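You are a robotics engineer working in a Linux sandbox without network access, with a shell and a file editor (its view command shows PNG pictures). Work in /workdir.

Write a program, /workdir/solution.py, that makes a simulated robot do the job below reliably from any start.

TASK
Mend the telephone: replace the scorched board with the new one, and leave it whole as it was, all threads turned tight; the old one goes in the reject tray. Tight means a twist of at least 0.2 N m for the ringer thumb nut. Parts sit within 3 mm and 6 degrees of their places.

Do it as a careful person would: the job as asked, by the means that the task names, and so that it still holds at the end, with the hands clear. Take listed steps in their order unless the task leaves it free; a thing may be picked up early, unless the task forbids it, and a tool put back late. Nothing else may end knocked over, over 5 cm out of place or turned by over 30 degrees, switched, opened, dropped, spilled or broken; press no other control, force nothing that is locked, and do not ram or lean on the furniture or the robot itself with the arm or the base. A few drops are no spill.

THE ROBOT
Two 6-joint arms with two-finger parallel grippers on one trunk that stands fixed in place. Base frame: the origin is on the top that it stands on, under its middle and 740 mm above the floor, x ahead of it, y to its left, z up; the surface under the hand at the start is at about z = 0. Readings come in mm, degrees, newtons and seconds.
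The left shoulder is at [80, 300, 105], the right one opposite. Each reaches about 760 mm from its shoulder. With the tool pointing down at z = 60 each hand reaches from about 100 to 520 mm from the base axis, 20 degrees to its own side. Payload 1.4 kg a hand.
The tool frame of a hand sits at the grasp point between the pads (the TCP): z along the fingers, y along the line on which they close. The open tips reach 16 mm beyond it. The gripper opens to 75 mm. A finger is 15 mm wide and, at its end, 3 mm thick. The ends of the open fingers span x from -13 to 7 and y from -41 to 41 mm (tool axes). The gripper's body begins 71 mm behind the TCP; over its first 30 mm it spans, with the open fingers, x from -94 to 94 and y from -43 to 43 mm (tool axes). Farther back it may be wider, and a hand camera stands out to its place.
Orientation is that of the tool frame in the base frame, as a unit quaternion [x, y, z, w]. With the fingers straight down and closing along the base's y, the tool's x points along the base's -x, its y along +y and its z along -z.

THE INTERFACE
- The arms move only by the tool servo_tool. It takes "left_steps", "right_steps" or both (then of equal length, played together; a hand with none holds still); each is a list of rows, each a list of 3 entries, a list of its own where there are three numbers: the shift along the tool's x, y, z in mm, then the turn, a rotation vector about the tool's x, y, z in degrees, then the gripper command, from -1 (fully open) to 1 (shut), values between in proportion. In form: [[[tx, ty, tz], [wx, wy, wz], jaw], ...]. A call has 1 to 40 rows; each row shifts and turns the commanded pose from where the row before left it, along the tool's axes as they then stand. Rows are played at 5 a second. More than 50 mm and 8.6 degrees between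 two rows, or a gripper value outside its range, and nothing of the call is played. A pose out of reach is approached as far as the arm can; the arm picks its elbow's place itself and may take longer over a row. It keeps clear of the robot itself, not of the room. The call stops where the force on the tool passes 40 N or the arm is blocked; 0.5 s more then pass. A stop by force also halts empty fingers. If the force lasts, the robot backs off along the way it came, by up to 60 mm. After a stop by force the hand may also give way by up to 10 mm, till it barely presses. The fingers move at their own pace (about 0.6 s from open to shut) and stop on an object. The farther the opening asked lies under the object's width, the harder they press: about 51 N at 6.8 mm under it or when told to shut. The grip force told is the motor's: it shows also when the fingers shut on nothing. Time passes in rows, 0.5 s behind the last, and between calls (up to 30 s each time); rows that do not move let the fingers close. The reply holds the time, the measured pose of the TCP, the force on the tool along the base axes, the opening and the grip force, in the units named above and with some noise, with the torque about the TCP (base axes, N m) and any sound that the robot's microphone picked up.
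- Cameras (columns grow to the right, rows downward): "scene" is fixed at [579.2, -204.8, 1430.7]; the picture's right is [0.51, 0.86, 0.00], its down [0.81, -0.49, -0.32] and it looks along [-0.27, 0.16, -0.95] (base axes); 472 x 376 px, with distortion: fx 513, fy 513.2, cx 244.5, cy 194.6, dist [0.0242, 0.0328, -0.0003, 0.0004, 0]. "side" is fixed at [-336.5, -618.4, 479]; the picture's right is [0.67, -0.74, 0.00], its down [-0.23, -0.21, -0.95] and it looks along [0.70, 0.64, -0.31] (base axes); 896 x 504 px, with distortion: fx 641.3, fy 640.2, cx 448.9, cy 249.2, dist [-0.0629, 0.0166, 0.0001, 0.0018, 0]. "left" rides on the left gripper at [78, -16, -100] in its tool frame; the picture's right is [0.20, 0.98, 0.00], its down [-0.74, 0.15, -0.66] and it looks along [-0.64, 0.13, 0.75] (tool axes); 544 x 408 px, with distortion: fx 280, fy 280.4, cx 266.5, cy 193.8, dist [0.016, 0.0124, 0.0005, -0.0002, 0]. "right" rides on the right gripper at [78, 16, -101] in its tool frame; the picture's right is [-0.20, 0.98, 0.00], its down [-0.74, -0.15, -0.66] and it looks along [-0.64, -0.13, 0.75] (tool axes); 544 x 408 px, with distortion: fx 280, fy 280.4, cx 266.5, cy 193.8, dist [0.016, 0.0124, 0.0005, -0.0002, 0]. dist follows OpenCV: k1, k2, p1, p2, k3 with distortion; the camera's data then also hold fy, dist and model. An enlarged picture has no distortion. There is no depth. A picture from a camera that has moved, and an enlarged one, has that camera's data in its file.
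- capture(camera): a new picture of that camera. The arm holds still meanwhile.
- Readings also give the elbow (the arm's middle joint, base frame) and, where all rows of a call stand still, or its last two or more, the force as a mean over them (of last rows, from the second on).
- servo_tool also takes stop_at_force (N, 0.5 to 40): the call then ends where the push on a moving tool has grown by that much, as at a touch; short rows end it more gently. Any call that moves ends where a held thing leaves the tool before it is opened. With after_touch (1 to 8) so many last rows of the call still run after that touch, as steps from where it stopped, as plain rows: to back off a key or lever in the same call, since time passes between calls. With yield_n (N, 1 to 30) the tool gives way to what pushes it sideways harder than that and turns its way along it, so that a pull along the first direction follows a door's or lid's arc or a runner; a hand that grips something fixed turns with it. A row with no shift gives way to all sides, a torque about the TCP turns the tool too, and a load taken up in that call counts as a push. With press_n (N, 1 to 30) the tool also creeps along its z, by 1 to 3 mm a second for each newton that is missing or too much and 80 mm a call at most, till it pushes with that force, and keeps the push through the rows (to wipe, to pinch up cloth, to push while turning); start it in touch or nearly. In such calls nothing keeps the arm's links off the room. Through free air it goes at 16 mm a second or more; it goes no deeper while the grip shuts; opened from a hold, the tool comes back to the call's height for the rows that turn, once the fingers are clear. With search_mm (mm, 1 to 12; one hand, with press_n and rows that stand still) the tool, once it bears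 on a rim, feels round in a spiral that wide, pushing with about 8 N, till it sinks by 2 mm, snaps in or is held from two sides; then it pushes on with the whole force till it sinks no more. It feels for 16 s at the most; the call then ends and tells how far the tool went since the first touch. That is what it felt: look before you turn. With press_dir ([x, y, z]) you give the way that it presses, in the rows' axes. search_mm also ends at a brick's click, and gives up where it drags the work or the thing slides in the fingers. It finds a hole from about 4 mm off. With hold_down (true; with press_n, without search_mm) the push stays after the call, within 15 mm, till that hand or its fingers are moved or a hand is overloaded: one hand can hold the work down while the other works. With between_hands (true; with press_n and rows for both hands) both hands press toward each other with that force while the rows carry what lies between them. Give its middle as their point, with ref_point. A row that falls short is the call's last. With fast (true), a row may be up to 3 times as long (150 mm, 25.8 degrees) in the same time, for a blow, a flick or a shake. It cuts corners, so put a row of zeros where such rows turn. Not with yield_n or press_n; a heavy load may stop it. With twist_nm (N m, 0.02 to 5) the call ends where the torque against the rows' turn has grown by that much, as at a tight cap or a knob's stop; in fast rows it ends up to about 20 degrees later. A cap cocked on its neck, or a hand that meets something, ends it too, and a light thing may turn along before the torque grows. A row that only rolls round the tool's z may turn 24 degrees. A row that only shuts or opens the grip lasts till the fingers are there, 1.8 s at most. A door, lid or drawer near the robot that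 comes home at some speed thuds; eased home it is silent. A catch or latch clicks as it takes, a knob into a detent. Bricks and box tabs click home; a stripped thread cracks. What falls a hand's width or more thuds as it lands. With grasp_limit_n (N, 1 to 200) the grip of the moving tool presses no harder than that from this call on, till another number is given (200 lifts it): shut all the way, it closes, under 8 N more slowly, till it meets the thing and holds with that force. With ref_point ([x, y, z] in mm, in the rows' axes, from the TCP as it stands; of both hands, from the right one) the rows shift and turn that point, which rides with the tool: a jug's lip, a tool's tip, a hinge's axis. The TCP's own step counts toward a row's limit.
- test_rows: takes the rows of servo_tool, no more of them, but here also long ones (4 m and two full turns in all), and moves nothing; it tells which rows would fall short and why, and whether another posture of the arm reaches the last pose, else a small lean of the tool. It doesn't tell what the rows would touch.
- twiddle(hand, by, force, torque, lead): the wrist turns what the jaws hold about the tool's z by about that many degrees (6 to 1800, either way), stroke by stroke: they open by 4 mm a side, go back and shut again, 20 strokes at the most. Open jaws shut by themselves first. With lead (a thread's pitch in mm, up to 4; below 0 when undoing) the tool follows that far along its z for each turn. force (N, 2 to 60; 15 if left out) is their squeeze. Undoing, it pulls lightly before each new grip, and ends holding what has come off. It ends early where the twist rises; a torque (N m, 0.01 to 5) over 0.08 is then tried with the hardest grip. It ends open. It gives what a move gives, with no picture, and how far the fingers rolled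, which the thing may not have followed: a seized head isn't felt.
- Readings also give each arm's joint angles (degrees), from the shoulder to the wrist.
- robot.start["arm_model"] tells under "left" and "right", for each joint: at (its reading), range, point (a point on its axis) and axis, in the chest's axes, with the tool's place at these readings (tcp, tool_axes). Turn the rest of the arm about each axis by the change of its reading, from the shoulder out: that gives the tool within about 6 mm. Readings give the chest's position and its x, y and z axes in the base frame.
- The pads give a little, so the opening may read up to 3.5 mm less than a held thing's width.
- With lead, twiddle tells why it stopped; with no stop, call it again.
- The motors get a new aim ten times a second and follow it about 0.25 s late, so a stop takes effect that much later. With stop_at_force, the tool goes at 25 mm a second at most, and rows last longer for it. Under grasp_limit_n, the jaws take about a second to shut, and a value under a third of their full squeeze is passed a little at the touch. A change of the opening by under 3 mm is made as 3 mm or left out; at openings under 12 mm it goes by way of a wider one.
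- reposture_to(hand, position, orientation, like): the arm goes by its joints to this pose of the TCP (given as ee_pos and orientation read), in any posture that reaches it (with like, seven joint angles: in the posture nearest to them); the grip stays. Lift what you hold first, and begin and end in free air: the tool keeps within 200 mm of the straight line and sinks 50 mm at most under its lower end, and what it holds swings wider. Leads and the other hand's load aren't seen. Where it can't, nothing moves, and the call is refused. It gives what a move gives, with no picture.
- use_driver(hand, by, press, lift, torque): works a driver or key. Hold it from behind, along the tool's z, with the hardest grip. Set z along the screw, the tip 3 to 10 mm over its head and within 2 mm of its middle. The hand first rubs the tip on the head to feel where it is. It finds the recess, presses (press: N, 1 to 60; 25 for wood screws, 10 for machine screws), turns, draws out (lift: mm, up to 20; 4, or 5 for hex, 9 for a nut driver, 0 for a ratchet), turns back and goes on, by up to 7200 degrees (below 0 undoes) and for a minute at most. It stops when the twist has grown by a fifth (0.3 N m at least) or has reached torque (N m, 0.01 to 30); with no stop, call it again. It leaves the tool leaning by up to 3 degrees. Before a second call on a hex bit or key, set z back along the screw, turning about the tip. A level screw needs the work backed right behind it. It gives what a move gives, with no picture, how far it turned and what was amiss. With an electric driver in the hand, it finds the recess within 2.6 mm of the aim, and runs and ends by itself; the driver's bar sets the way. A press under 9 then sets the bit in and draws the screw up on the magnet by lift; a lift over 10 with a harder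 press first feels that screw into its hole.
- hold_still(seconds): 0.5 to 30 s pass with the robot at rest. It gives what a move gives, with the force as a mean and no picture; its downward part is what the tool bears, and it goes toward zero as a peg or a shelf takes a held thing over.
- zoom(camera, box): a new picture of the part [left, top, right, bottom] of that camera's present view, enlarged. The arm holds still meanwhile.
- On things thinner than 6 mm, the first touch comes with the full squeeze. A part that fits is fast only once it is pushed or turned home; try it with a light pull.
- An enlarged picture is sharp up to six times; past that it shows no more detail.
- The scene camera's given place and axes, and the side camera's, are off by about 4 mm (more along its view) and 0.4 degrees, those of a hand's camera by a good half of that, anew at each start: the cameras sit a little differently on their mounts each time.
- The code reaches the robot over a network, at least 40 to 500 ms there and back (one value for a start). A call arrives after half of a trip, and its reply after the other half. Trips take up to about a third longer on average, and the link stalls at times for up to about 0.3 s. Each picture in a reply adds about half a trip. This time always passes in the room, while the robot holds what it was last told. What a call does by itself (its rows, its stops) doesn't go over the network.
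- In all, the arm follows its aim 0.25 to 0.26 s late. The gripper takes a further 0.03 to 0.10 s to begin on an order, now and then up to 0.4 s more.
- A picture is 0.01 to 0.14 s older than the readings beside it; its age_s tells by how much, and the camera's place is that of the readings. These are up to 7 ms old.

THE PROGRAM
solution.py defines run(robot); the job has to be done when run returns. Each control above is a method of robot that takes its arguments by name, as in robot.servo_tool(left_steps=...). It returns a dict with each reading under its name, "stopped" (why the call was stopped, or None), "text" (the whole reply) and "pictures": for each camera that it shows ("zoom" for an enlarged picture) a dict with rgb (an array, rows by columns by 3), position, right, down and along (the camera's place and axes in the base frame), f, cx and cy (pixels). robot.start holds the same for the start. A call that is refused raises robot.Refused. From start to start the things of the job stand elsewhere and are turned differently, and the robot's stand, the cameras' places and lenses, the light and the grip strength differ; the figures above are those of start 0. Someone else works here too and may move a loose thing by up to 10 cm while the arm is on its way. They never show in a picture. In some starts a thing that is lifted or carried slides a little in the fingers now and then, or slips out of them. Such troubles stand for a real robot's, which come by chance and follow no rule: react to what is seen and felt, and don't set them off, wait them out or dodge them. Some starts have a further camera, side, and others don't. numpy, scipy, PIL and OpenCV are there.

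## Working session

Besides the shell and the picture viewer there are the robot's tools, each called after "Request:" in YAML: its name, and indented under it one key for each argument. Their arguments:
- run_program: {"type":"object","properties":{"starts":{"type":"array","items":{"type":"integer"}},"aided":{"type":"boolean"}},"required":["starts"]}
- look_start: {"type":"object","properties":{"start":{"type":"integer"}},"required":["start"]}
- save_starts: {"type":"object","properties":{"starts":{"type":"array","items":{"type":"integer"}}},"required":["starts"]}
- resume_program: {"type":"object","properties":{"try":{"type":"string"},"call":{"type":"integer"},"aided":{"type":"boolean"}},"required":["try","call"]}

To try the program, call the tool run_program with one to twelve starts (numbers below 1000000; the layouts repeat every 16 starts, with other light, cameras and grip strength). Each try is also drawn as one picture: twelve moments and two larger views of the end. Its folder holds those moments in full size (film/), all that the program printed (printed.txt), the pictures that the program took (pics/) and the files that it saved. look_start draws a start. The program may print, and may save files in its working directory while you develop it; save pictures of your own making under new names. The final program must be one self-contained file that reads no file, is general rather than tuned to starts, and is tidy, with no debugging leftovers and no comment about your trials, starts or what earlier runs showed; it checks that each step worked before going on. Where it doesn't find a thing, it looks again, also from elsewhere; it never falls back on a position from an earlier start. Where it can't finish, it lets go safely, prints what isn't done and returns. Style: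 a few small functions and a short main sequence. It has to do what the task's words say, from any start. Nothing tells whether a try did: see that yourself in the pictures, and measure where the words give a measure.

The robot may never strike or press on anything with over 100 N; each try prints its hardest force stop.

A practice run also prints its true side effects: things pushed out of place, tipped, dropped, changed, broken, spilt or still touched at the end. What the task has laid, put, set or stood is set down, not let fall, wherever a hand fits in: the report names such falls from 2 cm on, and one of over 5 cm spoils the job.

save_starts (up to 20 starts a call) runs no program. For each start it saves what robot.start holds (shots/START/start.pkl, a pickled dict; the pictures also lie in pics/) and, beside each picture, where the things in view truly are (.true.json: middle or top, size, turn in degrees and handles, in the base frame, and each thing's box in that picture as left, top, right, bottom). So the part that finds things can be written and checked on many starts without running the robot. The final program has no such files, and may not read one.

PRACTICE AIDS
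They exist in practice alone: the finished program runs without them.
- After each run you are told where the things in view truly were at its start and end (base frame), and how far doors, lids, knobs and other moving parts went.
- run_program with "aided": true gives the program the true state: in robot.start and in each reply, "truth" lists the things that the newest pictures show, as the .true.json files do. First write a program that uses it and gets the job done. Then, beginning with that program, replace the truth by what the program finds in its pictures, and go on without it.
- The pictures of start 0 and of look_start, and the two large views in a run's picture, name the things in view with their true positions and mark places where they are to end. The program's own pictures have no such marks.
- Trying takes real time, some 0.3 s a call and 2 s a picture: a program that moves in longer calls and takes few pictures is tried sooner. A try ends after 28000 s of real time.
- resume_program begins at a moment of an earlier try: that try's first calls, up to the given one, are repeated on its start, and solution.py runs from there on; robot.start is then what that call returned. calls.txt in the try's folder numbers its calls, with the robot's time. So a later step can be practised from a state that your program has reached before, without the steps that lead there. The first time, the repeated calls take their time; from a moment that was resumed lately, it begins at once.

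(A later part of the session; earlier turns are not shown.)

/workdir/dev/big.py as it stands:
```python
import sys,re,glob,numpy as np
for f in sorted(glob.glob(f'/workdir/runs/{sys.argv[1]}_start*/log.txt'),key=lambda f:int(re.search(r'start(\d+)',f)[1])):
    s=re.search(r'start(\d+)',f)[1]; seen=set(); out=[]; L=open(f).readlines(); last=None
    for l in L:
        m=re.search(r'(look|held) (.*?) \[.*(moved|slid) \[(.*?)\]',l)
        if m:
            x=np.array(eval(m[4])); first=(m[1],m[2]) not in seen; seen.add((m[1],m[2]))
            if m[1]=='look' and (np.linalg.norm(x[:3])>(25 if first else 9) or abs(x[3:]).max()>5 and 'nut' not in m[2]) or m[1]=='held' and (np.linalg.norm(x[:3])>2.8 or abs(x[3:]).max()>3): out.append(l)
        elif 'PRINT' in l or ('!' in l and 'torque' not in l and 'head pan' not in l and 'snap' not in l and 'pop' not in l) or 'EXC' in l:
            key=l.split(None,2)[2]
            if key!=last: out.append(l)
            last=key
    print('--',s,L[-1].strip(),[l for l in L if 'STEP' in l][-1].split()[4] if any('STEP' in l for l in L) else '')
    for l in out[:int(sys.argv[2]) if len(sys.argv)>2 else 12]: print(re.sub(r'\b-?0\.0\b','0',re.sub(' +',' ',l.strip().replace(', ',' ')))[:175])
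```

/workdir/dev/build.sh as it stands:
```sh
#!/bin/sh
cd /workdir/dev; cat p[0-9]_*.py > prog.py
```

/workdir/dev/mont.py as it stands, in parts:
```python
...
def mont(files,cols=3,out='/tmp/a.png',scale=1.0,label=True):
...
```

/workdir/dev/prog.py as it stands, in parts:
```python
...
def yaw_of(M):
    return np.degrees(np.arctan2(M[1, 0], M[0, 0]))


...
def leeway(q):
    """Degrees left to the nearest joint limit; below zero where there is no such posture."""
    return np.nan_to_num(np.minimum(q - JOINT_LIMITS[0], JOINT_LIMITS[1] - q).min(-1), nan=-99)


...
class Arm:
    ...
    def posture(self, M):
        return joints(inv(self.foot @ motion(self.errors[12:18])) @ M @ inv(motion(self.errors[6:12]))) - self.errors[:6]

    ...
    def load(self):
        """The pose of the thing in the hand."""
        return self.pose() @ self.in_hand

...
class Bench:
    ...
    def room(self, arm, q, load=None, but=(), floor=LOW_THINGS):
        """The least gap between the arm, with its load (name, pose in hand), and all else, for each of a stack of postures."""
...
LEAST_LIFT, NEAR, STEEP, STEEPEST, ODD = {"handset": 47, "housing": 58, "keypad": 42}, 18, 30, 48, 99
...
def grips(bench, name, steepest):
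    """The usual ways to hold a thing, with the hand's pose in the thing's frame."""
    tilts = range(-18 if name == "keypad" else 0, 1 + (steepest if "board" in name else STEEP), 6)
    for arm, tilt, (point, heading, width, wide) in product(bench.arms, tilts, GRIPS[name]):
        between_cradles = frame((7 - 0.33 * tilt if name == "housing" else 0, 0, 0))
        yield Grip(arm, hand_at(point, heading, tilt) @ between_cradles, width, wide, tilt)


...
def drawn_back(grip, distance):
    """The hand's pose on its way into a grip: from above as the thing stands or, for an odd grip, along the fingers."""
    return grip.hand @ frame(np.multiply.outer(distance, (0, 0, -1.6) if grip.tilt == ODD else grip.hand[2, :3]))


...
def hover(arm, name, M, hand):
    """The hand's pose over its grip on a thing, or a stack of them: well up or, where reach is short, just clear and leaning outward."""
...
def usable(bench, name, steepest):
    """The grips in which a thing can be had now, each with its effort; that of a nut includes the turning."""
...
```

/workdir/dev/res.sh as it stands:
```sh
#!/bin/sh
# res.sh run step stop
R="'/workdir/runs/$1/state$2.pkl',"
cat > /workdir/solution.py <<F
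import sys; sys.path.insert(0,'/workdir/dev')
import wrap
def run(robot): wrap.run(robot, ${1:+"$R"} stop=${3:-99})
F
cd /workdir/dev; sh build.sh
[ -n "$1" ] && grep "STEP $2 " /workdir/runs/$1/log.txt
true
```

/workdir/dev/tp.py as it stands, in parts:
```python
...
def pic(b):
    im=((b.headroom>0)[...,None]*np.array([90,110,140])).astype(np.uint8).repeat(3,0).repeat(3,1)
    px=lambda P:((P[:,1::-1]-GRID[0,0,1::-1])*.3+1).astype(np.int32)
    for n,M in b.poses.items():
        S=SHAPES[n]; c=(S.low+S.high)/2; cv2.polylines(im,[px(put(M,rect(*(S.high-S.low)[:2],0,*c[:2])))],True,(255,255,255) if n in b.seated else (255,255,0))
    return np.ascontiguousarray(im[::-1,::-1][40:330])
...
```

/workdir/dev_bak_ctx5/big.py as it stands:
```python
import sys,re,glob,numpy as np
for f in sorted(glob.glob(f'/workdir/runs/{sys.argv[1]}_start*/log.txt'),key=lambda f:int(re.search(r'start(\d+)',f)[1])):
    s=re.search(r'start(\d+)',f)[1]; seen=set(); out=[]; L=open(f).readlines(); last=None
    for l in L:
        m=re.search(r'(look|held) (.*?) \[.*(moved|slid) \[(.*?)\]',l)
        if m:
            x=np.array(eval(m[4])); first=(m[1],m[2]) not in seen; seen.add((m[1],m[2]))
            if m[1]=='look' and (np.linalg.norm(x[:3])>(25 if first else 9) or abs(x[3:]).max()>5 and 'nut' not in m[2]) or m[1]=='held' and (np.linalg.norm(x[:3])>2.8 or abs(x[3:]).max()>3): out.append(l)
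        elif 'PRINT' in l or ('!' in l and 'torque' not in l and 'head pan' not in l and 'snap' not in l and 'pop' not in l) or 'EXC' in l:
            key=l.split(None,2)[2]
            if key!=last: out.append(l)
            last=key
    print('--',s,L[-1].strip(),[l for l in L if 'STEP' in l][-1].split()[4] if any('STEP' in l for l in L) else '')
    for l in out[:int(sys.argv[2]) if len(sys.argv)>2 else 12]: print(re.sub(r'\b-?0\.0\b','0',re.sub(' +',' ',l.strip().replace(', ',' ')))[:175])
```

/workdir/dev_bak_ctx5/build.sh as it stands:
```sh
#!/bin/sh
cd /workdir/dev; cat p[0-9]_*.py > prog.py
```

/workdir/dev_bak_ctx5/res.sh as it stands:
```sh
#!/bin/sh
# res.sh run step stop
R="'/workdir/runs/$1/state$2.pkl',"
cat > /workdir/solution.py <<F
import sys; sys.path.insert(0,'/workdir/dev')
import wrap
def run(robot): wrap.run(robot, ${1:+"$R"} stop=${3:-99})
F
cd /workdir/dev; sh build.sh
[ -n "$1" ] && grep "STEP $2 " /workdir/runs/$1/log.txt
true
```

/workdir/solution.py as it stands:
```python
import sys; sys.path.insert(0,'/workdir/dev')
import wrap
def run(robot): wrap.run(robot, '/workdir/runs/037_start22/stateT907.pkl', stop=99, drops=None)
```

View /tmp/a.png

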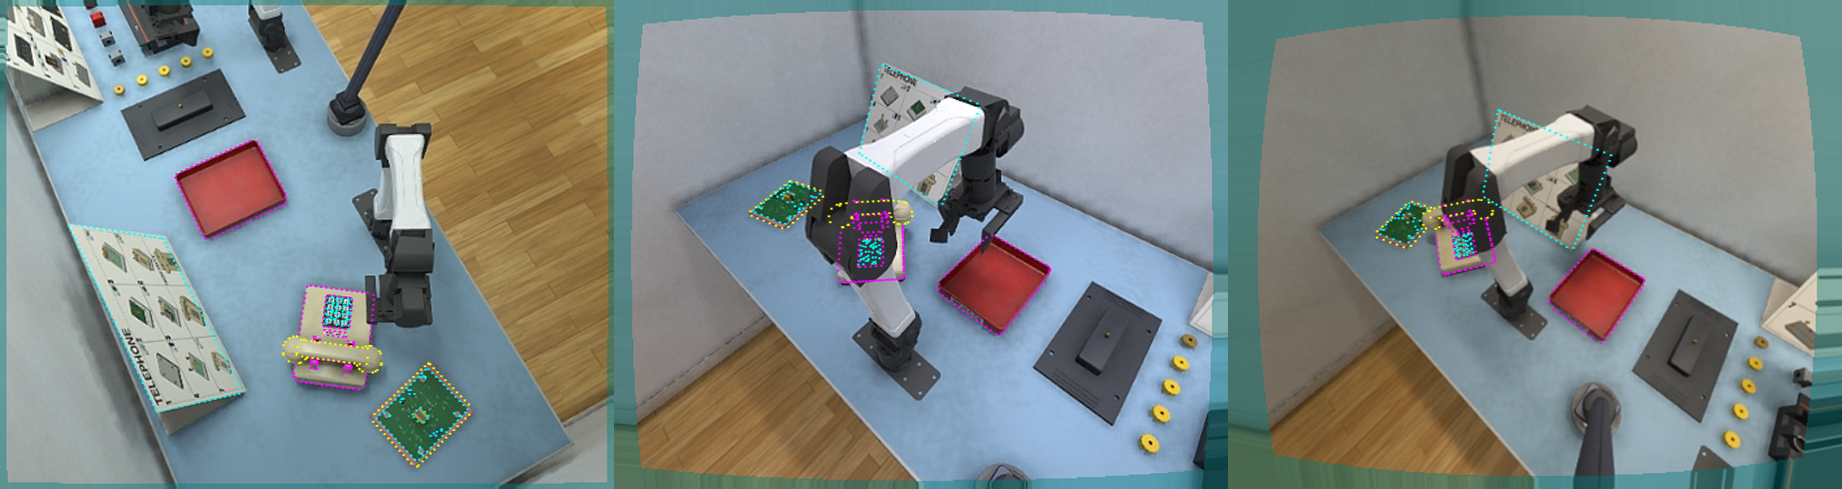

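```bash
cd /workdir
sh dev/res.sh && cat solution.py
```

```text
import sys; sys.path.insert(0,'/workdir/dev')
import wrap
def run(robot): wrap.run(robot,  stop=99)
```

Request:
run_program:
  starts: [33,35,36,37,39,40,41,42,43,44,45,47]
  aided: true

```text
start 33: the program ran to its end; ended at 2091 s after 1206 calls; force stops 0; side effects: none; picture: runs/041_start33/film.png
truly, at the start (base frame, mm): telephone base middle [264.0, -190.0, 16.0], turned -58.0 degrees; new board middle [330.0, 234.0, 20.0], turned -95.0 degrees; telephone keypad middle [221.0, -216.0, 41.0], turned -58.0 degrees; telephone handset middle [308.0, -163.0, 95.0], turned -58.0 degrees; telephone housing middle [264.0, -190.0, 62.0], turned -58.0 degrees; reject tray top [295.0, -450.0, 4.0], turned -90.0 degrees; antistatic pad middle [330.0, 234.0, 4.0], turned -98.0 degrees; leaflet middle [520.0, -111.0, 133.0], turned -87.0 degrees; reject tray middle [295.0, -450.0, 16.0], turned -90.0 degrees; closure cover middle [315.0, -705.0, 22.0], turned 0.0 degrees
truly, at the end (base frame, mm): telephone base middle [265.0, -191.0, 16.0], turned -57.0 degrees; new board middle [268.0, -188.0, 30.0], turned -57.0 degrees; telephone keypad middle [223.0, -217.0, 41.0], turned -57.0 degrees; telephone handset middle [309.0, -162.0, 95.0], turned -57.0 degrees; telephone housing middle [265.0, -191.0, 62.0], turned -57.0 degrees; scorched board middle [294.0, -448.0, 16.0], turned -89.0 degrees; reject tray top [295.0, -450.0, 4.0], turned -90.0 degrees; antistatic pad middle [330.0, 234.0, 4.0], turned -98.0 degrees; reject tray middle [295.0, -450.0, 16.0], turned -90.0 degrees; leaflet middle [520.0, -111.0, 133.0], turned -87.0 degrees
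right nut: the right nut has been moved
handset: the handset is off its seat

start 35: the program ran to its end; ended at 2087 s after 966 calls; force stops 0; side effects: none; picture: runs/041_start35/film.png
truly, at the start (base frame, mm): telephone base middle [278.0, 29.0, 16.0], turned -73.0 degrees; new board middle [365.0, 269.0, 20.0], turned -95.0 degrees; telephone keypad middle [231.0, 15.0, 41.0], turned -73.0 degrees; telephone handset middle [328.0, 44.0, 95.0], turned -73.0 degrees; telephone housing middle [278.0, 29.0, 62.0], turned -73.0 degrees; scorched board middle [283.0, 30.0, 30.0], turned -73.0 degrees; reject tray top [345.0, -450.0, 4.0], turned -90.0 degrees; antistatic pad middle [365.0, 269.0, 4.0], turned -98.0 degrees; reject tray middle [345.0, -450.0, 16.0], turned -90.0 degrees; leaflet middle [556.0, -81.0, 133.0], turned -90.0 degrees; closure cover middle [365.0, -705.0, 22.0], turned 0.0 degrees
truly, at the end (base frame, mm): telephone base middle [279.0, 29.0, 16.0], turned -73.0 degrees; new board middle [283.0, 31.0, 30.0], turned -73.0 degrees; telephone keypad middle [231.0, 14.0, 41.0], turned -73.0 degrees; telephone handset middle [328.0, 43.0, 95.0], turned -73.0 degrees; telephone housing middle [279.0, 29.0, 62.0], turned -73.0 degrees; scorched board middle [347.0, -450.0, 16.0], turned -90.0 degrees; reject tray top [345.0, -450.0, 4.0], turned -90.0 degrees; antistatic pad middle [365.0, 269.0, 4.0], turned -98.0 degrees; reject tray middle [345.0, -450.0, 16.0], turned -90.0 degrees; leaflet middle [564.0, -80.0, 133.0], turned -92.0 degrees

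start 36: the program ran to its end; ended at 1748 s after 812 calls; force stops 0; side effects: none; picture: runs/041_start36/film.png
truly, at the start (base frame, mm): telephone base middle [290.0, 490.0, 16.0], turned -34.0 degrees; new board middle [198.0, 726.0, 20.0], turned -74.0 degrees; telephone keypad middle [262.0, 449.0, 41.0], turned -34.0 degrees; telephone handset middle [320.0, 533.0, 95.0], turned -34.0 degrees; telephone housing middle [290.0, 490.0, 62.0], turned -34.0 degrees; reject tray top [345.0, 50.0, 4.0], turned -90.0 degrees; cover thumb nut middle [421.0, -340.0, 8.0], turned 90.0 degrees; cover thumb nut middle [359.0, -340.0, 8.0], turned 90.0 degrees; antistatic pad middle [198.0, 725.0, 4.0], turned -77.0 degrees; tray thumb nut middle [485.0, -340.0, 8.0], turned 90.0 degrees; closure cover middle [365.0, -205.0, 22.0], turned 0.0 degrees; cover thumb nut middle [297.0, -340.0, 8.0], turned 90.0 degrees; cover thumb nut middle [235.0, -340.0, 8.0], turned 90.0 degrees; leaflet middle [629.0, -540.0, 133.0], turned -90.0 degrees; reject tray middle [345.0, 50.0, 16.0], turned -90.0 degrees
truly, at the end (base frame, mm): telephone base middle [289.0, 489.0, 16.0], turned -34.0 degrees; new board middle [292.0, 493.0, 30.0], turned -34.0 degrees; bell ringer middle [324.0, 540.0, 31.0], turned -34.0 degrees; telephone keypad middle [87.0, 110.0, 21.0], turned -104.0 degrees; telephone handset middle [34.0, 590.0, 24.0], turned 101.0 degrees; ringer thumb nut middle [282.0, 570.0, 40.0], turned -129.0 degrees; ringer thumb nut middle [368.0, 512.0, 40.0], turned -29.0 degrees; telephone housing middle [358.0, 292.0, 50.0], turned -57.0 degrees; scorched board middle [346.0, 50.0, 16.0], turned -90.0 degrees; reject tray top [345.0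, 50.0, 4.0], turned -90.0 degrees; cover thumb nut middle [235.0, -340.0, 8.0], turned 90.0 degrees; cover thumb nut middle [297.0, -340.0, 8.0], turned 90.0 degrees; cover thumb nut middle [359.0, -340.0, 8.0], turned 90.0 degrees; closure cover middle [365.0, -205.0, 22.0], turned 0.0 degrees; cover thumb nut middle [421.0, -340.0, 8.0], turned 90.0 degrees; tray thumb nut middle [485.0, -340.0, 8.0], turned 90.0 degrees
keypad: the keypad has been moved
keypad: there is no room on the table
keypad: there is no room on the table
keypad: there is no room on the table
keypad: there is no room on the table
keypad: there is no room on the table
gave up on the keypad; not done: put back (keypad), snap on (housing), put back (handset)

start 37: the program ran to its end; ended at 1967 s after 899 calls; force stops 0; side effects: none; picture: runs/041_start37/film.png
truly, at the start (base frame, mm): telephone base middle [225.0, 547.0, 16.0], turned -44.0 degrees; new board middle [181.0, 888.0, 20.0], turned -75.0 degrees; telephone keypad middle [190.0, 511.0, 41.0], turned -44.0 degrees; telephone handset middle [261.0, 585.0, 95.0], turned -44.0 degrees; telephone housing middle [225.0, 547.0, 62.0], turned -44.0 degrees; reject tray top [345.0, 250.0, 4.0], turned -90.0 degrees; reject tray middle [345.0, 250.0, 16.0], turned -90.0 degrees; cover thumb nut middle [421.0, -140.0, 8.0], turned 90.0 degrees; cover thumb nut middle [359.0, -140.0, 8.0], turned 90.0 degrees; tray thumb nut middle [485.0, -140.0, 8.0], turned 90.0 degrees; cover thumb nut middle [297.0, -140.0, 8.0], turned 90.0 degrees; leaflet middle [629.0, -340.0, 133.0], turned -90.0 degrees; cover thumb nut middle [235.0, -140.0, 8.0], turned 90.0 degrees; earth link middle [420.0, -555.0,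 20.0], turned -90.0 degrees; desiccant cartridge middle [495.0, -555.0, 23.0], turned 90.0 degrees; splice tray middle [285.0, -555.0, 5.0], turned 1.0 degrees
truly, at the end (base frame, mm): telephone base middle [229.0, 545.0, 16.0], turned -42.0 degrees; new board middle [233.0, 550.0, 30.0], turned -42.0 degrees; telephone keypad middle [196.0, 508.0, 41.0], turned -42.0 degrees; telephone handset middle [265.0, 582.0, 95.0], turned -42.0 degrees; telephone housing middle [229.0, 545.0, 62.0], turned -42.0 degrees; scorched board middle [346.0, 250.0, 16.0], turned 90.0 degrees; reject tray top [345.0, 250.0, 4.0], turned -90.0 degrees; reject tray middle [345.0, 250.0, 16.0], turned -90.0 degrees; cover thumb nut middle [235.0, -140.0, 8.0], turned 90.0 degrees; cover thumb nut middle [297.0, -140.0, 8.0], turned 90.0 degrees; cover thumb nut middle [359.0, -140.0, 8.0], turned 90.0 degrees; cover thumb nut middle [421.0, -140.0, 8.0], turned 90.0 degrees; splice tray middle [285.0, -555.0, 5.0], turned 1.0 degrees; tray thumb nut middle [485.0, -140.0, 8.0], turned 90.0 degrees; earth link middle [420.0, -555.0, 20.0], turned -90.0 degrees; closure cover middle [365.0, -5.0, 22.0], turned 0.0 degrees

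start 39: the program ran to its end; ended at 1856 s after 926 calls; force stops 0; side effects: none; picture: runs/041_start39/film.png
truly, at the start (base frame, mm): telephone base middle [126.0, 576.0, 16.0], turned -33.0 degrees; new board middle [57.0, 805.0, 20.0], turned -73.0 degrees; telephone keypad middle [98.0, 534.0, 41.0], turned -33.0 degrees; telephone handset middle [155.0, 619.0, 95.0], turned -33.0 degrees; telephone housing middle [126.0, 576.0, 62.0], turned -33.0 degrees; reject tray top [245.0, 150.0, 4.0], turned -90.0 degrees; tray thumb nut middle [385.0, -240.0, 8.0], turned 90.0 degrees; cover thumb nut middle [321.0, -240.0, 8.0], turned 90.0 degrees; cover thumb nut middle [259.0, -240.0, 8.0], turned 90.0 degrees; leaflet middle [529.0, -440.0, 133.0], turned -90.0 degrees; reject tray middle [245.0, 150.0, 16.0], turned -90.0 degrees; cover thumb nut middle [197.0, -240.0, 8.0], turned 90.0 degrees; closure cover middle [265.0, -105.0, 22.0], turned 0.0 degrees; leaflet middle [414.0, 505.0, 133.0], turned -89.0 degrees; cover thumb nut middle [135.0, -240.0, 8.0], turned 90.0 degrees
truly, at the end (base frame, mm): telephone base middle [128.0, 575.0, 16.0], turned -33.0 degrees; new board middle [131.0, 579.0, 30.0], turned -32.0 degrees; telephone keypad middle [101.0, 534.0, 41.0], turned -33.0 degrees; telephone handset middle [156.0, 618.0, 95.0], turned -33.0 degrees; telephone housing middle [128.0, 575.0, 62.0], turned -33.0 degrees; scorched board middle [242.0, 150.0, 16.0], turned -90.0 degrees; reject tray top [245.0, 150.0, 4.0], turned -90.0 degrees; cover thumb nut middle [259.0, -240.0, 8.0], turned 90.0 degrees; cover thumb nut middle [197.0, -240.0, 8.0], turned 90.0 degrees; cover thumb nut middle [321.0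, -240.0, 8.0], turned 90.0 degrees; cover thumb nut middle [135.0, -240.0, 8.0], turned 90.0 degrees; reject tray middle [245.0, 150.0, 16.0], turned -90.0 degrees; tray thumb nut middle [385.0, -240.0, 8.0], turned 90.0 degrees; closure cover middle [265.0, -105.0, 22.0], turned 0.0 degrees; leaflet middle [414.0, 505.0, 133.0], turned -89.0 degrees; leaflet middle [529.0, -440.0, 133.0], turned -90.0 degrees
keypad: the left arm was stopped: stopped in row 6 (left hand): the held thing left the tool; the commanded pose is now the measured one

start 40: the program ran to its end; ended at 1880 s after 910 calls; force stops 0; side effects: none; picture: runs/041_start40/film.png
truly, at the start (base frame, mm): telephone base middle [276.0, 91.0, 16.0], turned -60.0 degrees; new board middle [283.0, 481.0, 20.0], turned -82.0 degrees; telephone keypad middle [233.0, 66.0, 41.0], turned -60.0 degrees; telephone handset middle [321.0, 117.0, 95.0], turned -60.0 degrees; telephone housing middle [276.0, 91.0, 62.0], turned -60.0 degrees; scorched board middle [280.0, 94.0, 30.0], turned -60.0 degrees; reject tray top [295.0, -200.0, 4.0], turned -90.0 degrees; reject tray middle [295.0, -200.0, 16.0], turned -90.0 degrees; leaflet middle [571.0, 194.0, 133.0], turned -94.0 degrees; closure cover middle [315.0, -455.0, 22.0], turned 0.0 degrees; antistatic pad middle [283.0, 481.0, 4.0], turned -85.0 degrees; cover thumb nut middle [371.0, -590.0, 8.0], turned 90.0 degrees; tray thumb nut middle [435.0, -590.0, 8.0], turned 90.0 degrees; cover thumb nut middle [309.0, -590.0, 8.0], turned 90.0 degrees; cover thumb nut middle [247.0, -590.0, 8.0], turned 90.0 degrees; cover thumb nut middle [185.0, -590.0, 8.0], turned 90.0 degrees
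truly, at the end (base frame, mm): telephone base middle [275.0, 92.0, 16.0], turned -59.0 degrees; new board middle [279.0, 95.0, 30.0], turned -59.0 degrees; telephone keypad middle [232.0, 67.0, 41.0], turned -59.0 degrees; telephone handset middle [319.0, 119.0, 95.0], turned -59.0 degrees; telephone housing middle [275.0, 92.0, 62.0], turned -59.0 degrees; scorched board middle [292.0, -201.0, 16.0], turned -90.0 degrees; reject tray top [295.0, -200.0, 4.0], turned -90.0 degrees; reject tray middle [295.0, -200.0, 16.0], turned -90.0 degrees; closure cover middle [315.0, -455.0, 22.0], turned 0.0 degrees; antistatic pad middle [283.0, 481.0, 4.0], turned -85.0 degrees; cover thumb nut middle [247.0, -590.0, 8.0], turned 90.0 degrees; cover thumb nut middle [185.0, -590.0, 8.0], turned 90.0 degrees; cover thumb nut middle [309.0, -590.0, 8.0], turned 90.0 degrees; leaflet middle [571.0, 194.0, 133.0], turned -94.0 degrees; cover thumb nut middle [371.0, -590.0, 8.0], turned 90.0 degrees; tray thumb nut middle [435.0, -590.0, 8.0], turned 90.0 degrees
housing: the housing has been moved

start 41: the program ran to its end; ended at 1982 s after 945 calls; force stops 0; side effects: none; picture: runs/041_start41/film.png
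truly, at the start (base frame, mm): telephone base middle [320.0, 93.0, 16.0], turned -43.0 degrees; new board middle [283.0, 334.0, 20.0], turned -72.0 degrees; telephone keypad middle [286.0, 56.0, 41.0], turned -43.0 degrees; telephone handset middle [356.0, 131.0, 95.0], turned -43.0 degrees; telephone housing middle [320.0, 93.0, 62.0], turned -43.0 degrees; reject tray top [345.0, -350.0, 4.0], turned -90.0 degrees; reject tray middle [345.0, -350.0, 16.0], turned -90.0 degrees; antistatic pad middle [283.0, 334.0, 4.0], turned -75.0 degrees; closure cover middle [365.0, -605.0, 22.0], turned 0.0 degrees; leaflet middle [590.0, 4.0, 133.0], turned -92.0 degrees
truly, at the end (base frame, mm): telephone base middle [320.0, 94.0, 16.0], turned -42.0 degrees; new board middle [323.0, 98.0, 30.0], turned -42.0 degrees; telephone keypad middle [287.0, 57.0, 41.0], turned -42.0 degrees; telephone handset middle [355.0, 133.0, 95.0], turned -42.0 degrees; telephone housing middle [320.0, 94.0, 62.0], turned -42.0 degrees; scorched board middle [345.0, -349.0, 16.0], turned -90.0 degrees; reject tray top [345.0, -350.0, 4.0], turned -90.0 degrees; antistatic pad middle [283.0, 334.0, 4.0], turned -75.0 degrees; reject tray middle [345.0, -350.0, 16.0], turned -90.0 degrees; closure cover middle [365.0, -605.0, 22.0], turned 0.0 degrees
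housing: the housing doesn't snap home

start 42: the program ran to its end; ended at 1985 s after 971 calls; force stops 0; side effects: none; picture: runs/041_start42/film.png
truly, at the start (base frame, mm): telephone base middle [327.0, -112.0, 16.0], turned -82.0 degrees; new board middle [264.0, 233.0, 20.0], turned -79.0 degrees; telephone keypad middle [278.0, -119.0, 41.0], turned -82.0 degrees; telephone handset middle [379.0, -105.0, 95.0], turned -82.0 degrees; telephone housing middle [327.0, -112.0, 62.0], turned -82.0 degrees; reject tray top [345.0, -450.0, 4.0], turned -90.0 degrees; antistatic pad middle [264.0, 233.0, 4.0], turned -82.0 degrees; reject tray middle [345.0, -450.0, 16.0], turned -90.0 degrees; leaflet middle [583.0, -16.0, 133.0], turned -88.0 degrees; closure cover middle [365.0, -705.0, 22.0], turned 0.0 degrees
truly, at the end (base frame, mm): telephone base middle [328.0, -113.0, 16.0], turned -82.0 degrees; new board middle [333.0, -114.0, 30.0], turned -82.0 degrees; bell ringer middle [388.0, -103.0, 31.0], turned -81.0 degrees; telephone keypad middle [278.0, -120.0, 41.0], turned -82.0 degrees; telephone handset middle [379.0, -105.0, 95.0], turned -82.0 degrees; telephone housing middle [328.0, -113.0, 62.0], turned -82.0 degrees; scorched board middle [346.0, -451.0, 16.0], turned 89.0 degrees; reject tray top [345.0, -450.0, 4.0], turned -90.0 degrees; antistatic pad middle [264.0, 233.0, 4.0], turned -82.0 degrees; reject tray middle [345.0, -450.0, 16.0], turned -90.0 degrees

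start 43: the program ran to its end; ended at 1795 s after 912 calls; force stops 0; side effects: none; picture: runs/041_start43/film.png
truly, at the start (base frame, mm): telephone base middle [312.0, 204.0, 16.0], turned -76.0 degrees; new board middle [422.0, 503.0, 20.0], turned -93.0 degrees; telephone keypad middle [264.0, 192.0, 41.0], turned -76.0 degrees; telephone handset middle [363.0, 217.0, 95.0], turned -76.0 degrees; telephone housing middle [312.0, 204.0, 62.0], turned -76.0 degrees; reject tray top [345.0, -250.0, 4.0], turned -90.0 degrees; reject tray middle [345.0, -250.0, 16.0], turned -90.0 degrees; leaflet middle [592.0, 164.0, 133.0], turned -85.0 degrees; antistatic pad middle [421.0, 503.0, 4.0], turned -96.0 degrees; closure cover middle [365.0, -505.0, 22.0], turned 0.0 degrees; cover thumb nut middle [359.0, -640.0, 8.0], turned 90.0 degrees; cover thumb nut middle [297.0, -640.0, 8.0], turned 90.0 degrees; cover thumb nut middle [235.0, -640.0, 8.0], turned 90.0 degrees
truly, at the end (base frame, mm): telephone base middle [310.0, 205.0, 16.0], turned -76.0 degrees; new board middle [315.0, 206.0, 30.0], turned -76.0 degrees; telephone keypad middle [261.0, 192.0, 41.0], turned -76.0 degrees; telephone handset middle [361.0, 217.0, 95.0], turned -76.0 degrees; telephone housing middle [310.0, 205.0, 62.0], turned -76.0 degrees; scorched board middle [340.0, -255.0, 16.0], turned -90.0 degrees; reject tray top [345.0, -250.0, 4.0], turned -90.0 degrees; reject tray middle [345.0, -250.0, 16.0], turned -90.0 degrees; closure cover middle [365.0, -505.0, 22.0], turned 0.0 degrees; antistatic pad middle [422.0, 503.0, 4.0], turned -96.0 degrees; cover thumb nut middle [235.0, -640.0, 8.0], turned 90.0 degrees; leaflet middle [592.0, 164.0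, 133.0], turned -85.0 degrees; cover thumb nut middle [297.0, -640.0, 8.0], turned 90.0 degrees; cover thumb nut middle [359.0, -640.0, 8.0], turned 90.0 degrees; cover thumb nut middle [421.0, -640.0, 8.0], turned 90.0 degrees

start 44: the program ran to its end; ended at 2035 s after 886 calls; force stops 0; side effects: none; picture: runs/041_start44/film.png
truly, at the start (base frame, mm): telephone base middle [289.0, -208.0, 16.0], turned -74.0 degrees; new board middle [181.0, 125.0, 20.0], turned -71.0 degrees; telephone keypad middle [241.0, -222.0, 41.0], turned -74.0 degrees; telephone handset middle [339.0, -194.0, 95.0], turned -74.0 degrees; telephone housing middle [289.0, -208.0, 62.0], turned -74.0 degrees; reject tray top [345.0, -450.0, 4.0], turned -90.0 degrees; reject tray middle [345.0, -450.0, 16.0], turned -90.0 degrees; antistatic pad middle [181.0, 125.0, 4.0], turned -74.0 degrees; leaflet middle [582.0, 33.0, 133.0], turned -102.0 degrees; closure cover middle [365.0, -705.0, 22.0], turned 0.0 degrees
truly, at the end (base frame, mm): telephone base middle [289.0, -209.0, 16.0], turned -74.0 degrees; new board middle [294.0, -208.0, 30.0], turned -75.0 degrees; telephone keypad middle [241.0, -224.0, 41.0], turned -75.0 degrees; telephone handset middle [339.0, -196.0, 95.0], turned -75.0 degrees; telephone housing middle [289.0, -209.0, 62.0], turned -75.0 degrees; scorched board middle [343.0, -452.0, 16.0], turned -90.0 degrees; reject tray top [345.0, -450.0, 4.0], turned -90.0 degrees; antistatic pad middle [181.0, 125.0, 4.0], turned -74.0 degrees; reject tray middle [345.0, -450.0, 16.0], turned -90.0 degrees

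start 45: the program ran to its end; ended at 2532 s after 1532 calls; force stops 0; side effects: none; picture: runs/041_start45/film.png
truly, at the start (base frame, mm): telephone base middle [350.0, 4.0, 16.0], turned -141.0 degrees; new board middle [378.0, 294.0, 20.0], turned -97.0 degrees; telephone keypad middle [318.0, 43.0, 41.0], turned -141.0 degrees; telephone handset middle [383.0, -36.0, 95.0], turned -141.0 degrees; telephone housing middle [350.0, 4.0, 62.0], turned -141.0 degrees; reject tray top [345.0, -450.0, 4.0], turned -90.0 degrees; antistatic pad middle [378.0, 294.0, 4.0], turned -100.0 degrees; reject tray middle [345.0, -450.0, 16.0], turned -90.0 degrees; leaflet middle [623.0, -125.0, 133.0], turned -94.0 degrees; closure cover middle [365.0, -705.0, 22.0], turned 0.0 degrees
truly, at the end (base frame, mm): telephone base middle [349.0, 4.0, 16.0], turned -141.0 degrees; new board middle [351.0, -1.0, 30.0], turned -141.0 degrees; bell ringer middle [388.0, -43.0, 31.0], turned -140.0 degrees; telephone keypad middle [317.0, 42.0, 41.0], turned -141.0 degrees; telephone handset middle [381.0, -38.0, 95.0], turned -141.0 degrees; ringer thumb nut middle [429.0, -12.0, 40.0], turned 21.0 degrees; ringer thumb nut middle [348.0, -78.0, 40.0], turned 161.0 degrees; telephone housing middle [349.0, 4.0, 62.0], turned -141.0 degrees; scorched board middle [345.0, -454.0, 16.0], turned 90.0 degrees; reject tray top [345.0, -450.0, 4.0], turned -90.0 degrees; antistatic pad middle [378.0, 294.0, 4.0], turned -100.0 degrees; reject tray middle [345.0, -450.0, 16.0], turned -90.0 degrees; leaflet middle [623.0, -125.0, 133.0], turned -94.0 degrees
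handset: the handset is off its seat

start 47: the program ran to its end; ended at 1652 s after 829 calls; force stops 0; side effects: none; picture: runs/041_start47/film.png
truly, at the start (base frame, mm): telephone base middle [187.0, 91.0, 16.0], turned -98.0 degrees; new board middle [219.0, 440.0, 20.0], turned -95.0 degrees; telephone keypad middle [137.0, 97.0, 41.0], turned -98.0 degrees; telephone handset middle [239.0, 84.0, 95.0], turned -98.0 degrees; telephone housing middle [187.0, 91.0, 62.0], turned -98.0 degrees; reject tray top [345.0, -150.0, 4.0], turned -90.0 degrees; leaflet middle [554.0, 292.0, 133.0], turned -104.0 degrees; closure cover middle [365.0, -405.0, 22.0], turned 0.0 degrees; reject tray middle [345.0, -150.0, 16.0], turned -90.0 degrees; antistatic pad middle [219.0, 439.0, 4.0], turned -98.0 degrees; cover thumb nut middle [421.0, -540.0, 8.0], turned 90.0 degrees; cover thumb nut middle [359.0, -540.0, 8.0], turned 90.0 degrees; tray thumb nut middle [485.0, -540.0, 8.0], turned 90.0 degrees; cover thumb nut middle [297.0, -540.0, 8.0], turned 90.0 degrees; cover thumb nut middle [235.0, -540.0, 8.0], turned 90.0 degrees
truly, at the end (base frame, mm): telephone base middle [186.0, 93.0, 16.0], turned -97.0 degrees; new board middle [192.0, 92.0, 30.0], turned -97.0 degrees; bell ringer middle [248.0, 84.0, 31.0], turned -98.0 degrees; telephone keypad middle [136.0, 99.0, 41.0], turned -97.0 degrees; telephone handset middle [279.0, 263.0, 24.0], turned 10.0 degrees; ringer thumb nut middle [255.0, 137.0, 40.0], turned 20.0 degrees; ringer thumb nut middle [243.0, 33.0, 40.0], turned 0.0 degrees; telephone housing middle [423.0, 637.0, 50.0], turned 71.0 degrees; scorched board middle [348.0, -152.0, 16.0], turned -90.0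 degrees; reject tray top [345.0, -150.0, 4.0], turned -90.0 degrees; antistatic pad middle [219.0, 439.0, 4.0], turned -98.0 degrees; closure cover middle [365.0, -405.0, 22.0], turned 0.0 degrees; reject tray middle [345.0, -150.0, 16.0], turned -90.0 degrees; cover thumb nut middle [235.0, -540.0, 8.0], turned 90.0 degrees; cover thumb nut middle [297.0, -540.0, 8.0], turned 90.0 degrees; cover thumb nut middle [359.0, -540.0, 8.0], turned 90.0 degrees
housing: the housing has been moved
housing: there is no room on the table
housing: there is no room on the table
housing: there is no room on the table
housing: there is no room on the table
housing: there is no room on the table
gave up on the housing; not done: snap on (housing), put back (handset)
```

```bash
cd /workdir && python dev/big.py 041 9
```

```text
-- 33 1206  2091  real 3301 cpu 192 MB 193 14
669 1298 look right nut [0.71] [-0 2.6] moved [-39.1 41.7 0 -0 0 0.1] arm [0 -0 0] T[-11.2 4.9 0 -177.4] 0
669 1298 PRINT right nut: the right nut has been moved
1116 1989 PRINT handset: the handset is off its seat
-- 35 966  2087  real 3070 cpu 158 MB 193 14
-- 36 812  1748  real 2634 cpu 132 MB 193 12
461 1008 held ringer [0.53 143] slid [0.8 0.2 -0.3 0.2 -4.1 -0.7] o 40.0 T[3.1 -9.9 4.1 -0.7] 4
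798 1716 look keypad [0.66] [-0 5.9] moved [16.2 -68.5 0.2 -0 -0 -0.5] arm [0.1 0.1 0.3] T[11.1 -7.9 0.2 -0.5] 0
798 1716 PRINT keypad: the keypad has been moved
801 1723 PRINT keypad: there is no room on the table
809 1739 PRINT gave up on the keypad; not done: put back (keypad) snap on (housing) put back (handset)
-- 37 899  1967  real 2891 cpu 136 MB 234 14
-- 39 926  1856  real 2826 cpu 187 MB 192 14
29 70 held handset [0.42 143] slid [-1.4 -0.3 0.6 -0.1 -5.0 0.3] o 33.6 T[-4.1 -8.4 0.3 -0.3] 0
31 76 held handset [0.46 143] slid [1.1 0 -0.9 -0.2 5.3 -0.2] o 33.6 T[0.5 -10.3 10.4 -0.1] 5
74 168 ! stopped in row 6 (left hand): the held thing left the tool; the commanded pose is now the measured one []
74 168 PRINT keypad: the left arm was stopped: stopped in row 6 (left hand): the held thing left the tool; the commanded pose is now the measured one
793 1651 held keypad [0.67 143] slid [0.2 0 -12.3 0 -0.6 0.1] o 55.2 T[-0.4 -13.8 0.9 -0.8] 0
798 1663 held keypad [0.6 143] slid [-0.2 -0 -3.4 -0.6 -0.8 -0] o 55.2 T[-8.4 -9.9 0.5 0] 0
832 1726 held housing [0.39 143] slid [-2.1 0.1 -3.2 0.1 -0.9 0.3] o 21.6 T[5.8 -10.8 6.7 -0.1] 4
835 1736 held housing [0.41 143] slid [-2.3 0.2 -3.9 -0.1 -0.1 0.2] o 21.2 T[-6.3 -7.6 0.8 0] 1
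-- 40 910  1880  real 2931 cpu 169 MB 192 14
83 190 held keypad [0.62 143] slid [-1.3 -0.1 -7.5 -0.2 1.1 0.1] o 55.1 T[6.8 5.4 4.9 -1.1] 2
784 1678 look housing [0.41] [-0 4.9] moved [27.2 77.9 -0.1 -0.1 -0.1 -1.6] arm [-0.1 0.1 -0.4] T[-0.2 -3.1 -0.1 -0.8] 0
784 1678 PRINT housing: the housing has been moved
-- 41 945  1981  real 3173 cpu 202 MB 192 14
848 1824 PRINT housing: the housing doesn't snap home
-- 42 971  1984  real 3111 cpu 147 MB 193 14
-- 43 912  1795  real 2820 cpu 148 MB 234 14
53 117 held housing [0.41 143] slid [-0.7 0 -3.4 -0.2 -0.2 0.1] o 21.6 T[3.8 5.0 3.4 1.9] 1
835 1690 held housing [0.38 143] slid [-5.1 0.5 -14.1 -0.5 -0.6 0.4] o 21.2 T[-3.6 7.2 2.1 1.3] 1
884 1756 held handset [0.45 143] slid [-0.7 0 -6.9 0 -0.5 0.1] o 33.4 T[-4.3 8.6 0.3 1.8] 0
-- 44 886  2034  real 3108 cpu 154 MB 192 14
-- 45 1532  2532  real 3681 cpu 236 MB 193 14
1283 2213 held handset [0.52 143] slid [0.6 0.5 -3.6 0 1.4 -0.8] o 33.6 T[1.2 -0.2 4.9 0.7] 4
1396 2356 PRINT handset: the handset is off its seat
1460 2449 held handset [0.36 143] slid [3.6 -0 -2.2 0.2 -0.6 0] o 33.6 T[-4.6 -1.5 1.0 0.9] 1
-- 47 829  1652  real 2596 cpu 150 MB 193 13
814 1625 look housing [0.42] [-0 5.0] moved [65.3 -50.6 0.3 -0.1 -0.1 -7.0] arm [-0 0.1 0.9] T[-1.8 5.8 0.3 0.7] 0
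814 1625 PRINT housing: the housing has been moved
817 1631 PRINT housing: there is no room on the table
826 1644 PRINT gave up on the housing; not done: snap on (housing) put back (handset)
```

```bash
cd /workdir/dev && cat > t54.py <<'E'
from dv import *
import tp
ims=[]
for run,name in (('041_start36','keypad'),('041_start47','housing')):
    f=sorted(glob.glob(f'../runs/{run}/stateT*.pkl'))[0]; b=pickle.load(open(f,'rb'))[0]; M=b.poses[name]
    print(run,M[:3,3],yaw_of(M),b.walls,b.poses['leaflet'][:2,3])
    for g in list(grips(b,name,48)):
        arm=g.arm; poses=M[None]
        low, near = arm.posture(poses @ g.hand), arm.posture(poses @ drawn_back(g, NEAR)); high=arm.posture(hover(arm, name, poses, g.hand))
        lw=leeway(np.array([low,near,high])).ravel()
        if lw.min()>-15: print(arm.side,g.tilt,round(yaw_of(g.hand)),lw,low[0].round(),b.room(arm,low,None,(name,'pad'),-99),b.room(arm,high,(name,inv(g.hand)),(name,'pad'),-99))
    b.askew.add(name); print('odd',len(usable(b,name,48)))
    ims.append(tp.pic(b))
mont(ims,2)
E
python t54.py
```

```text
041_start36 [ 76.67 101.13   0.  ] -104.5297265036441 [720. 910.] [625.16 289.43]
left -18 -90 [27.82 23.36 10.17] [-61.   4. 128.  60. -14. -43.] [-4.44] [-3.84]
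left -18 90 [26.15 29.13 17.08] [-111.  -15.  144.   52.   17.   84.] [-65.65] [-43.73]
left -12 -90 [30.21 25.66 12.36] [-63.  -0. 130.  58. -10. -47.] [-17.76] [-3.84]
left -12 90 [26.97 27.75 16.37] [-105.  -17.  143.   53.   11.   90.] [-57.48] [-38.08]
left -6 -90 [32.28 27.67 14.32] [-67.  -5. 133.  56.  -6. -51.] [-30.51] [-3.84]
left -6 90 [22.23 22.06 15.25] [-100.  -18.  142.   54.    5.   96.] [-50.24] [-43.74]
left 0 -90 [34.02 29.37 16.03] [-71.  -9. 135.  54.  -1. -55.] [-42.56] [-3.84]
left 0 90 [16.48 16.31 13.68] [-94. -17. 140.  56.  -1. 102.] [-49.01] [-49.06]
left 6 -90 [33.33 30.72 17.42] [-75. -13. 137.  53.   4. -59.] [-53.77] [-3.84]
left 6 90 [10.66 10.5  10.  ] [-88. -16. 139.  58.  -7. 107.] [-44.63] [-43.92]
left 12 -90 [31.58 31.69 18.44] [-80. -16. 138.  52.  10. -64.] [-62.75] [-6.25]
left 12 90 [4.78 4.63 4.43] [-83. -14. 137.  61. -12. 113.] [-26.12] [-23.77]
left 18 -90 [30.06 32.24 19.02] [-85. -18. 140.  51.  16. -69.] [-60.37] [-30.03]
left 18 90 [-1.13 -1.28 -2.23] [-78. -10. 135.  64. -17. 119.] [-19.92] [-15.78]
left 24 -90 [28.8  32.12 19.07] [-91. -19. 141.  51.  22. -74.] [-58.29] [-50.82]
left 24 90 [-7.05 -7.2  -8.89] [-73.  -7. 132.  67. -21. 125.] [-13.76] [-10.33]
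left 30 -90 [27.85 31.12 18.53] [-96. -19. 142.  51.  29. -80.] [-56.54] [-46.05]
right -18 -90 [29.38 27.52 15.96] [74. 31. 93. 57. 18. 89.] [-7.67] [-24.95]
right -18 90 [17.24 13.69  8.72] [100.  42.  75.  71. -16. -65.] [-101.4] [-100.03]
right -12 -90 [26.84 26.47 14.76] [77. 30. 92. 58. 12. 91.] [-11.86] [-38.38]
right -12 90 [20.16 16.56 11.53] [ 98.  39.  78.  68. -11. -67.] [-89.03] [-98.14]
right -6 -90 [24.29 24.29 13.25] [79. 30. 91. 59.  6. 94.] [-24.66] [-51.23]
right -6 90 [22.72 19.06  7.01] [ 96.  36.  81.  65.  -6. -70.] [-76.6] [-92.8]
right 0 -90 [21.68 21.68 11.43] [82. 30. 89. 61. -0. 96.] [-36.72] [-55.38]
right 0 90 [24.92 21.23  9.15] [ 93.  34.  83.  63.   0. -72.] [-72.88] [-72.88]
right 6 -90 [18.95 18.95  9.27] [84. 31. 87. 63. -6. 99.] [-34.16] [-52.17]
right 6 90 [26.79 23.08 11.  ] [ 91.  32.  85.  61.   6. -75.] [-52.34] [-52.34]
right 12 -90 [16.08 16.08  6.76] [ 87.  32.  85.  65. -12. 102.] [-36.04] [-46.54]
right 12 90 [28.34 24.61 12.55] [ 88.  30.  87.  60.  12. -77.] [-39.75] [-40.18]
right 18 -90 [13.01 13.01 10.87] [ 90.  33.  83.  68. -17. 105.] [-47.44] [-47.47]
right 18 90 [29.56 25.83 13.81] [ 85.  30.  89.  58.  18. -80.] [-27.67] [-32.93]
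right 24 -90 [9.68 9.68 7.54] [ 92.  35.  80.  72. -23. 108.] [-65.46] [-65.46]
right 24 90 [30.43 26.71 14.76] [ 83.  29.  90.  58.  24. -82.] [-15.79] [-23.19]
right 30 -90 [6.03 6.03 5.51] [ 95.  38.  77.  76. -28. 112.] [-72.94] [-75.54]
right 30 90 [30.92 27.22 15.36] [ 80.  29.  91.  57.  30. -85.] [-18.39] [-18.39]
odd 0
041_start47 [416.89 637.2    0.  ] 71.6954673518532 [730. 720.] [557.63 289.5 ]
left 6 180 [8.59 1.54 4.04] [ 50.  51.  39.  79.   4. -22.] [-42.69] [-33.21]
left 12 180 [20.88 16.03  6.27] [ 50.  42.  54.  67.   7. -22.] [-25.46] [-27.26]
left 18 180 [31.3  26.99 10.89] [ 49.  36.  66.  57.   9. -22.] [-7.68] [-25.18]
left 24 180 [41.02 36.94 23.  ] [ 48.  30.  76.  47.  11. -22.] [1.04] [-25.18]
left 30 180 [50.44 46.47 33.45] [ 47.  25.  85.  38.  14. -22.] [9.17] [-25.18]
odd 0
```

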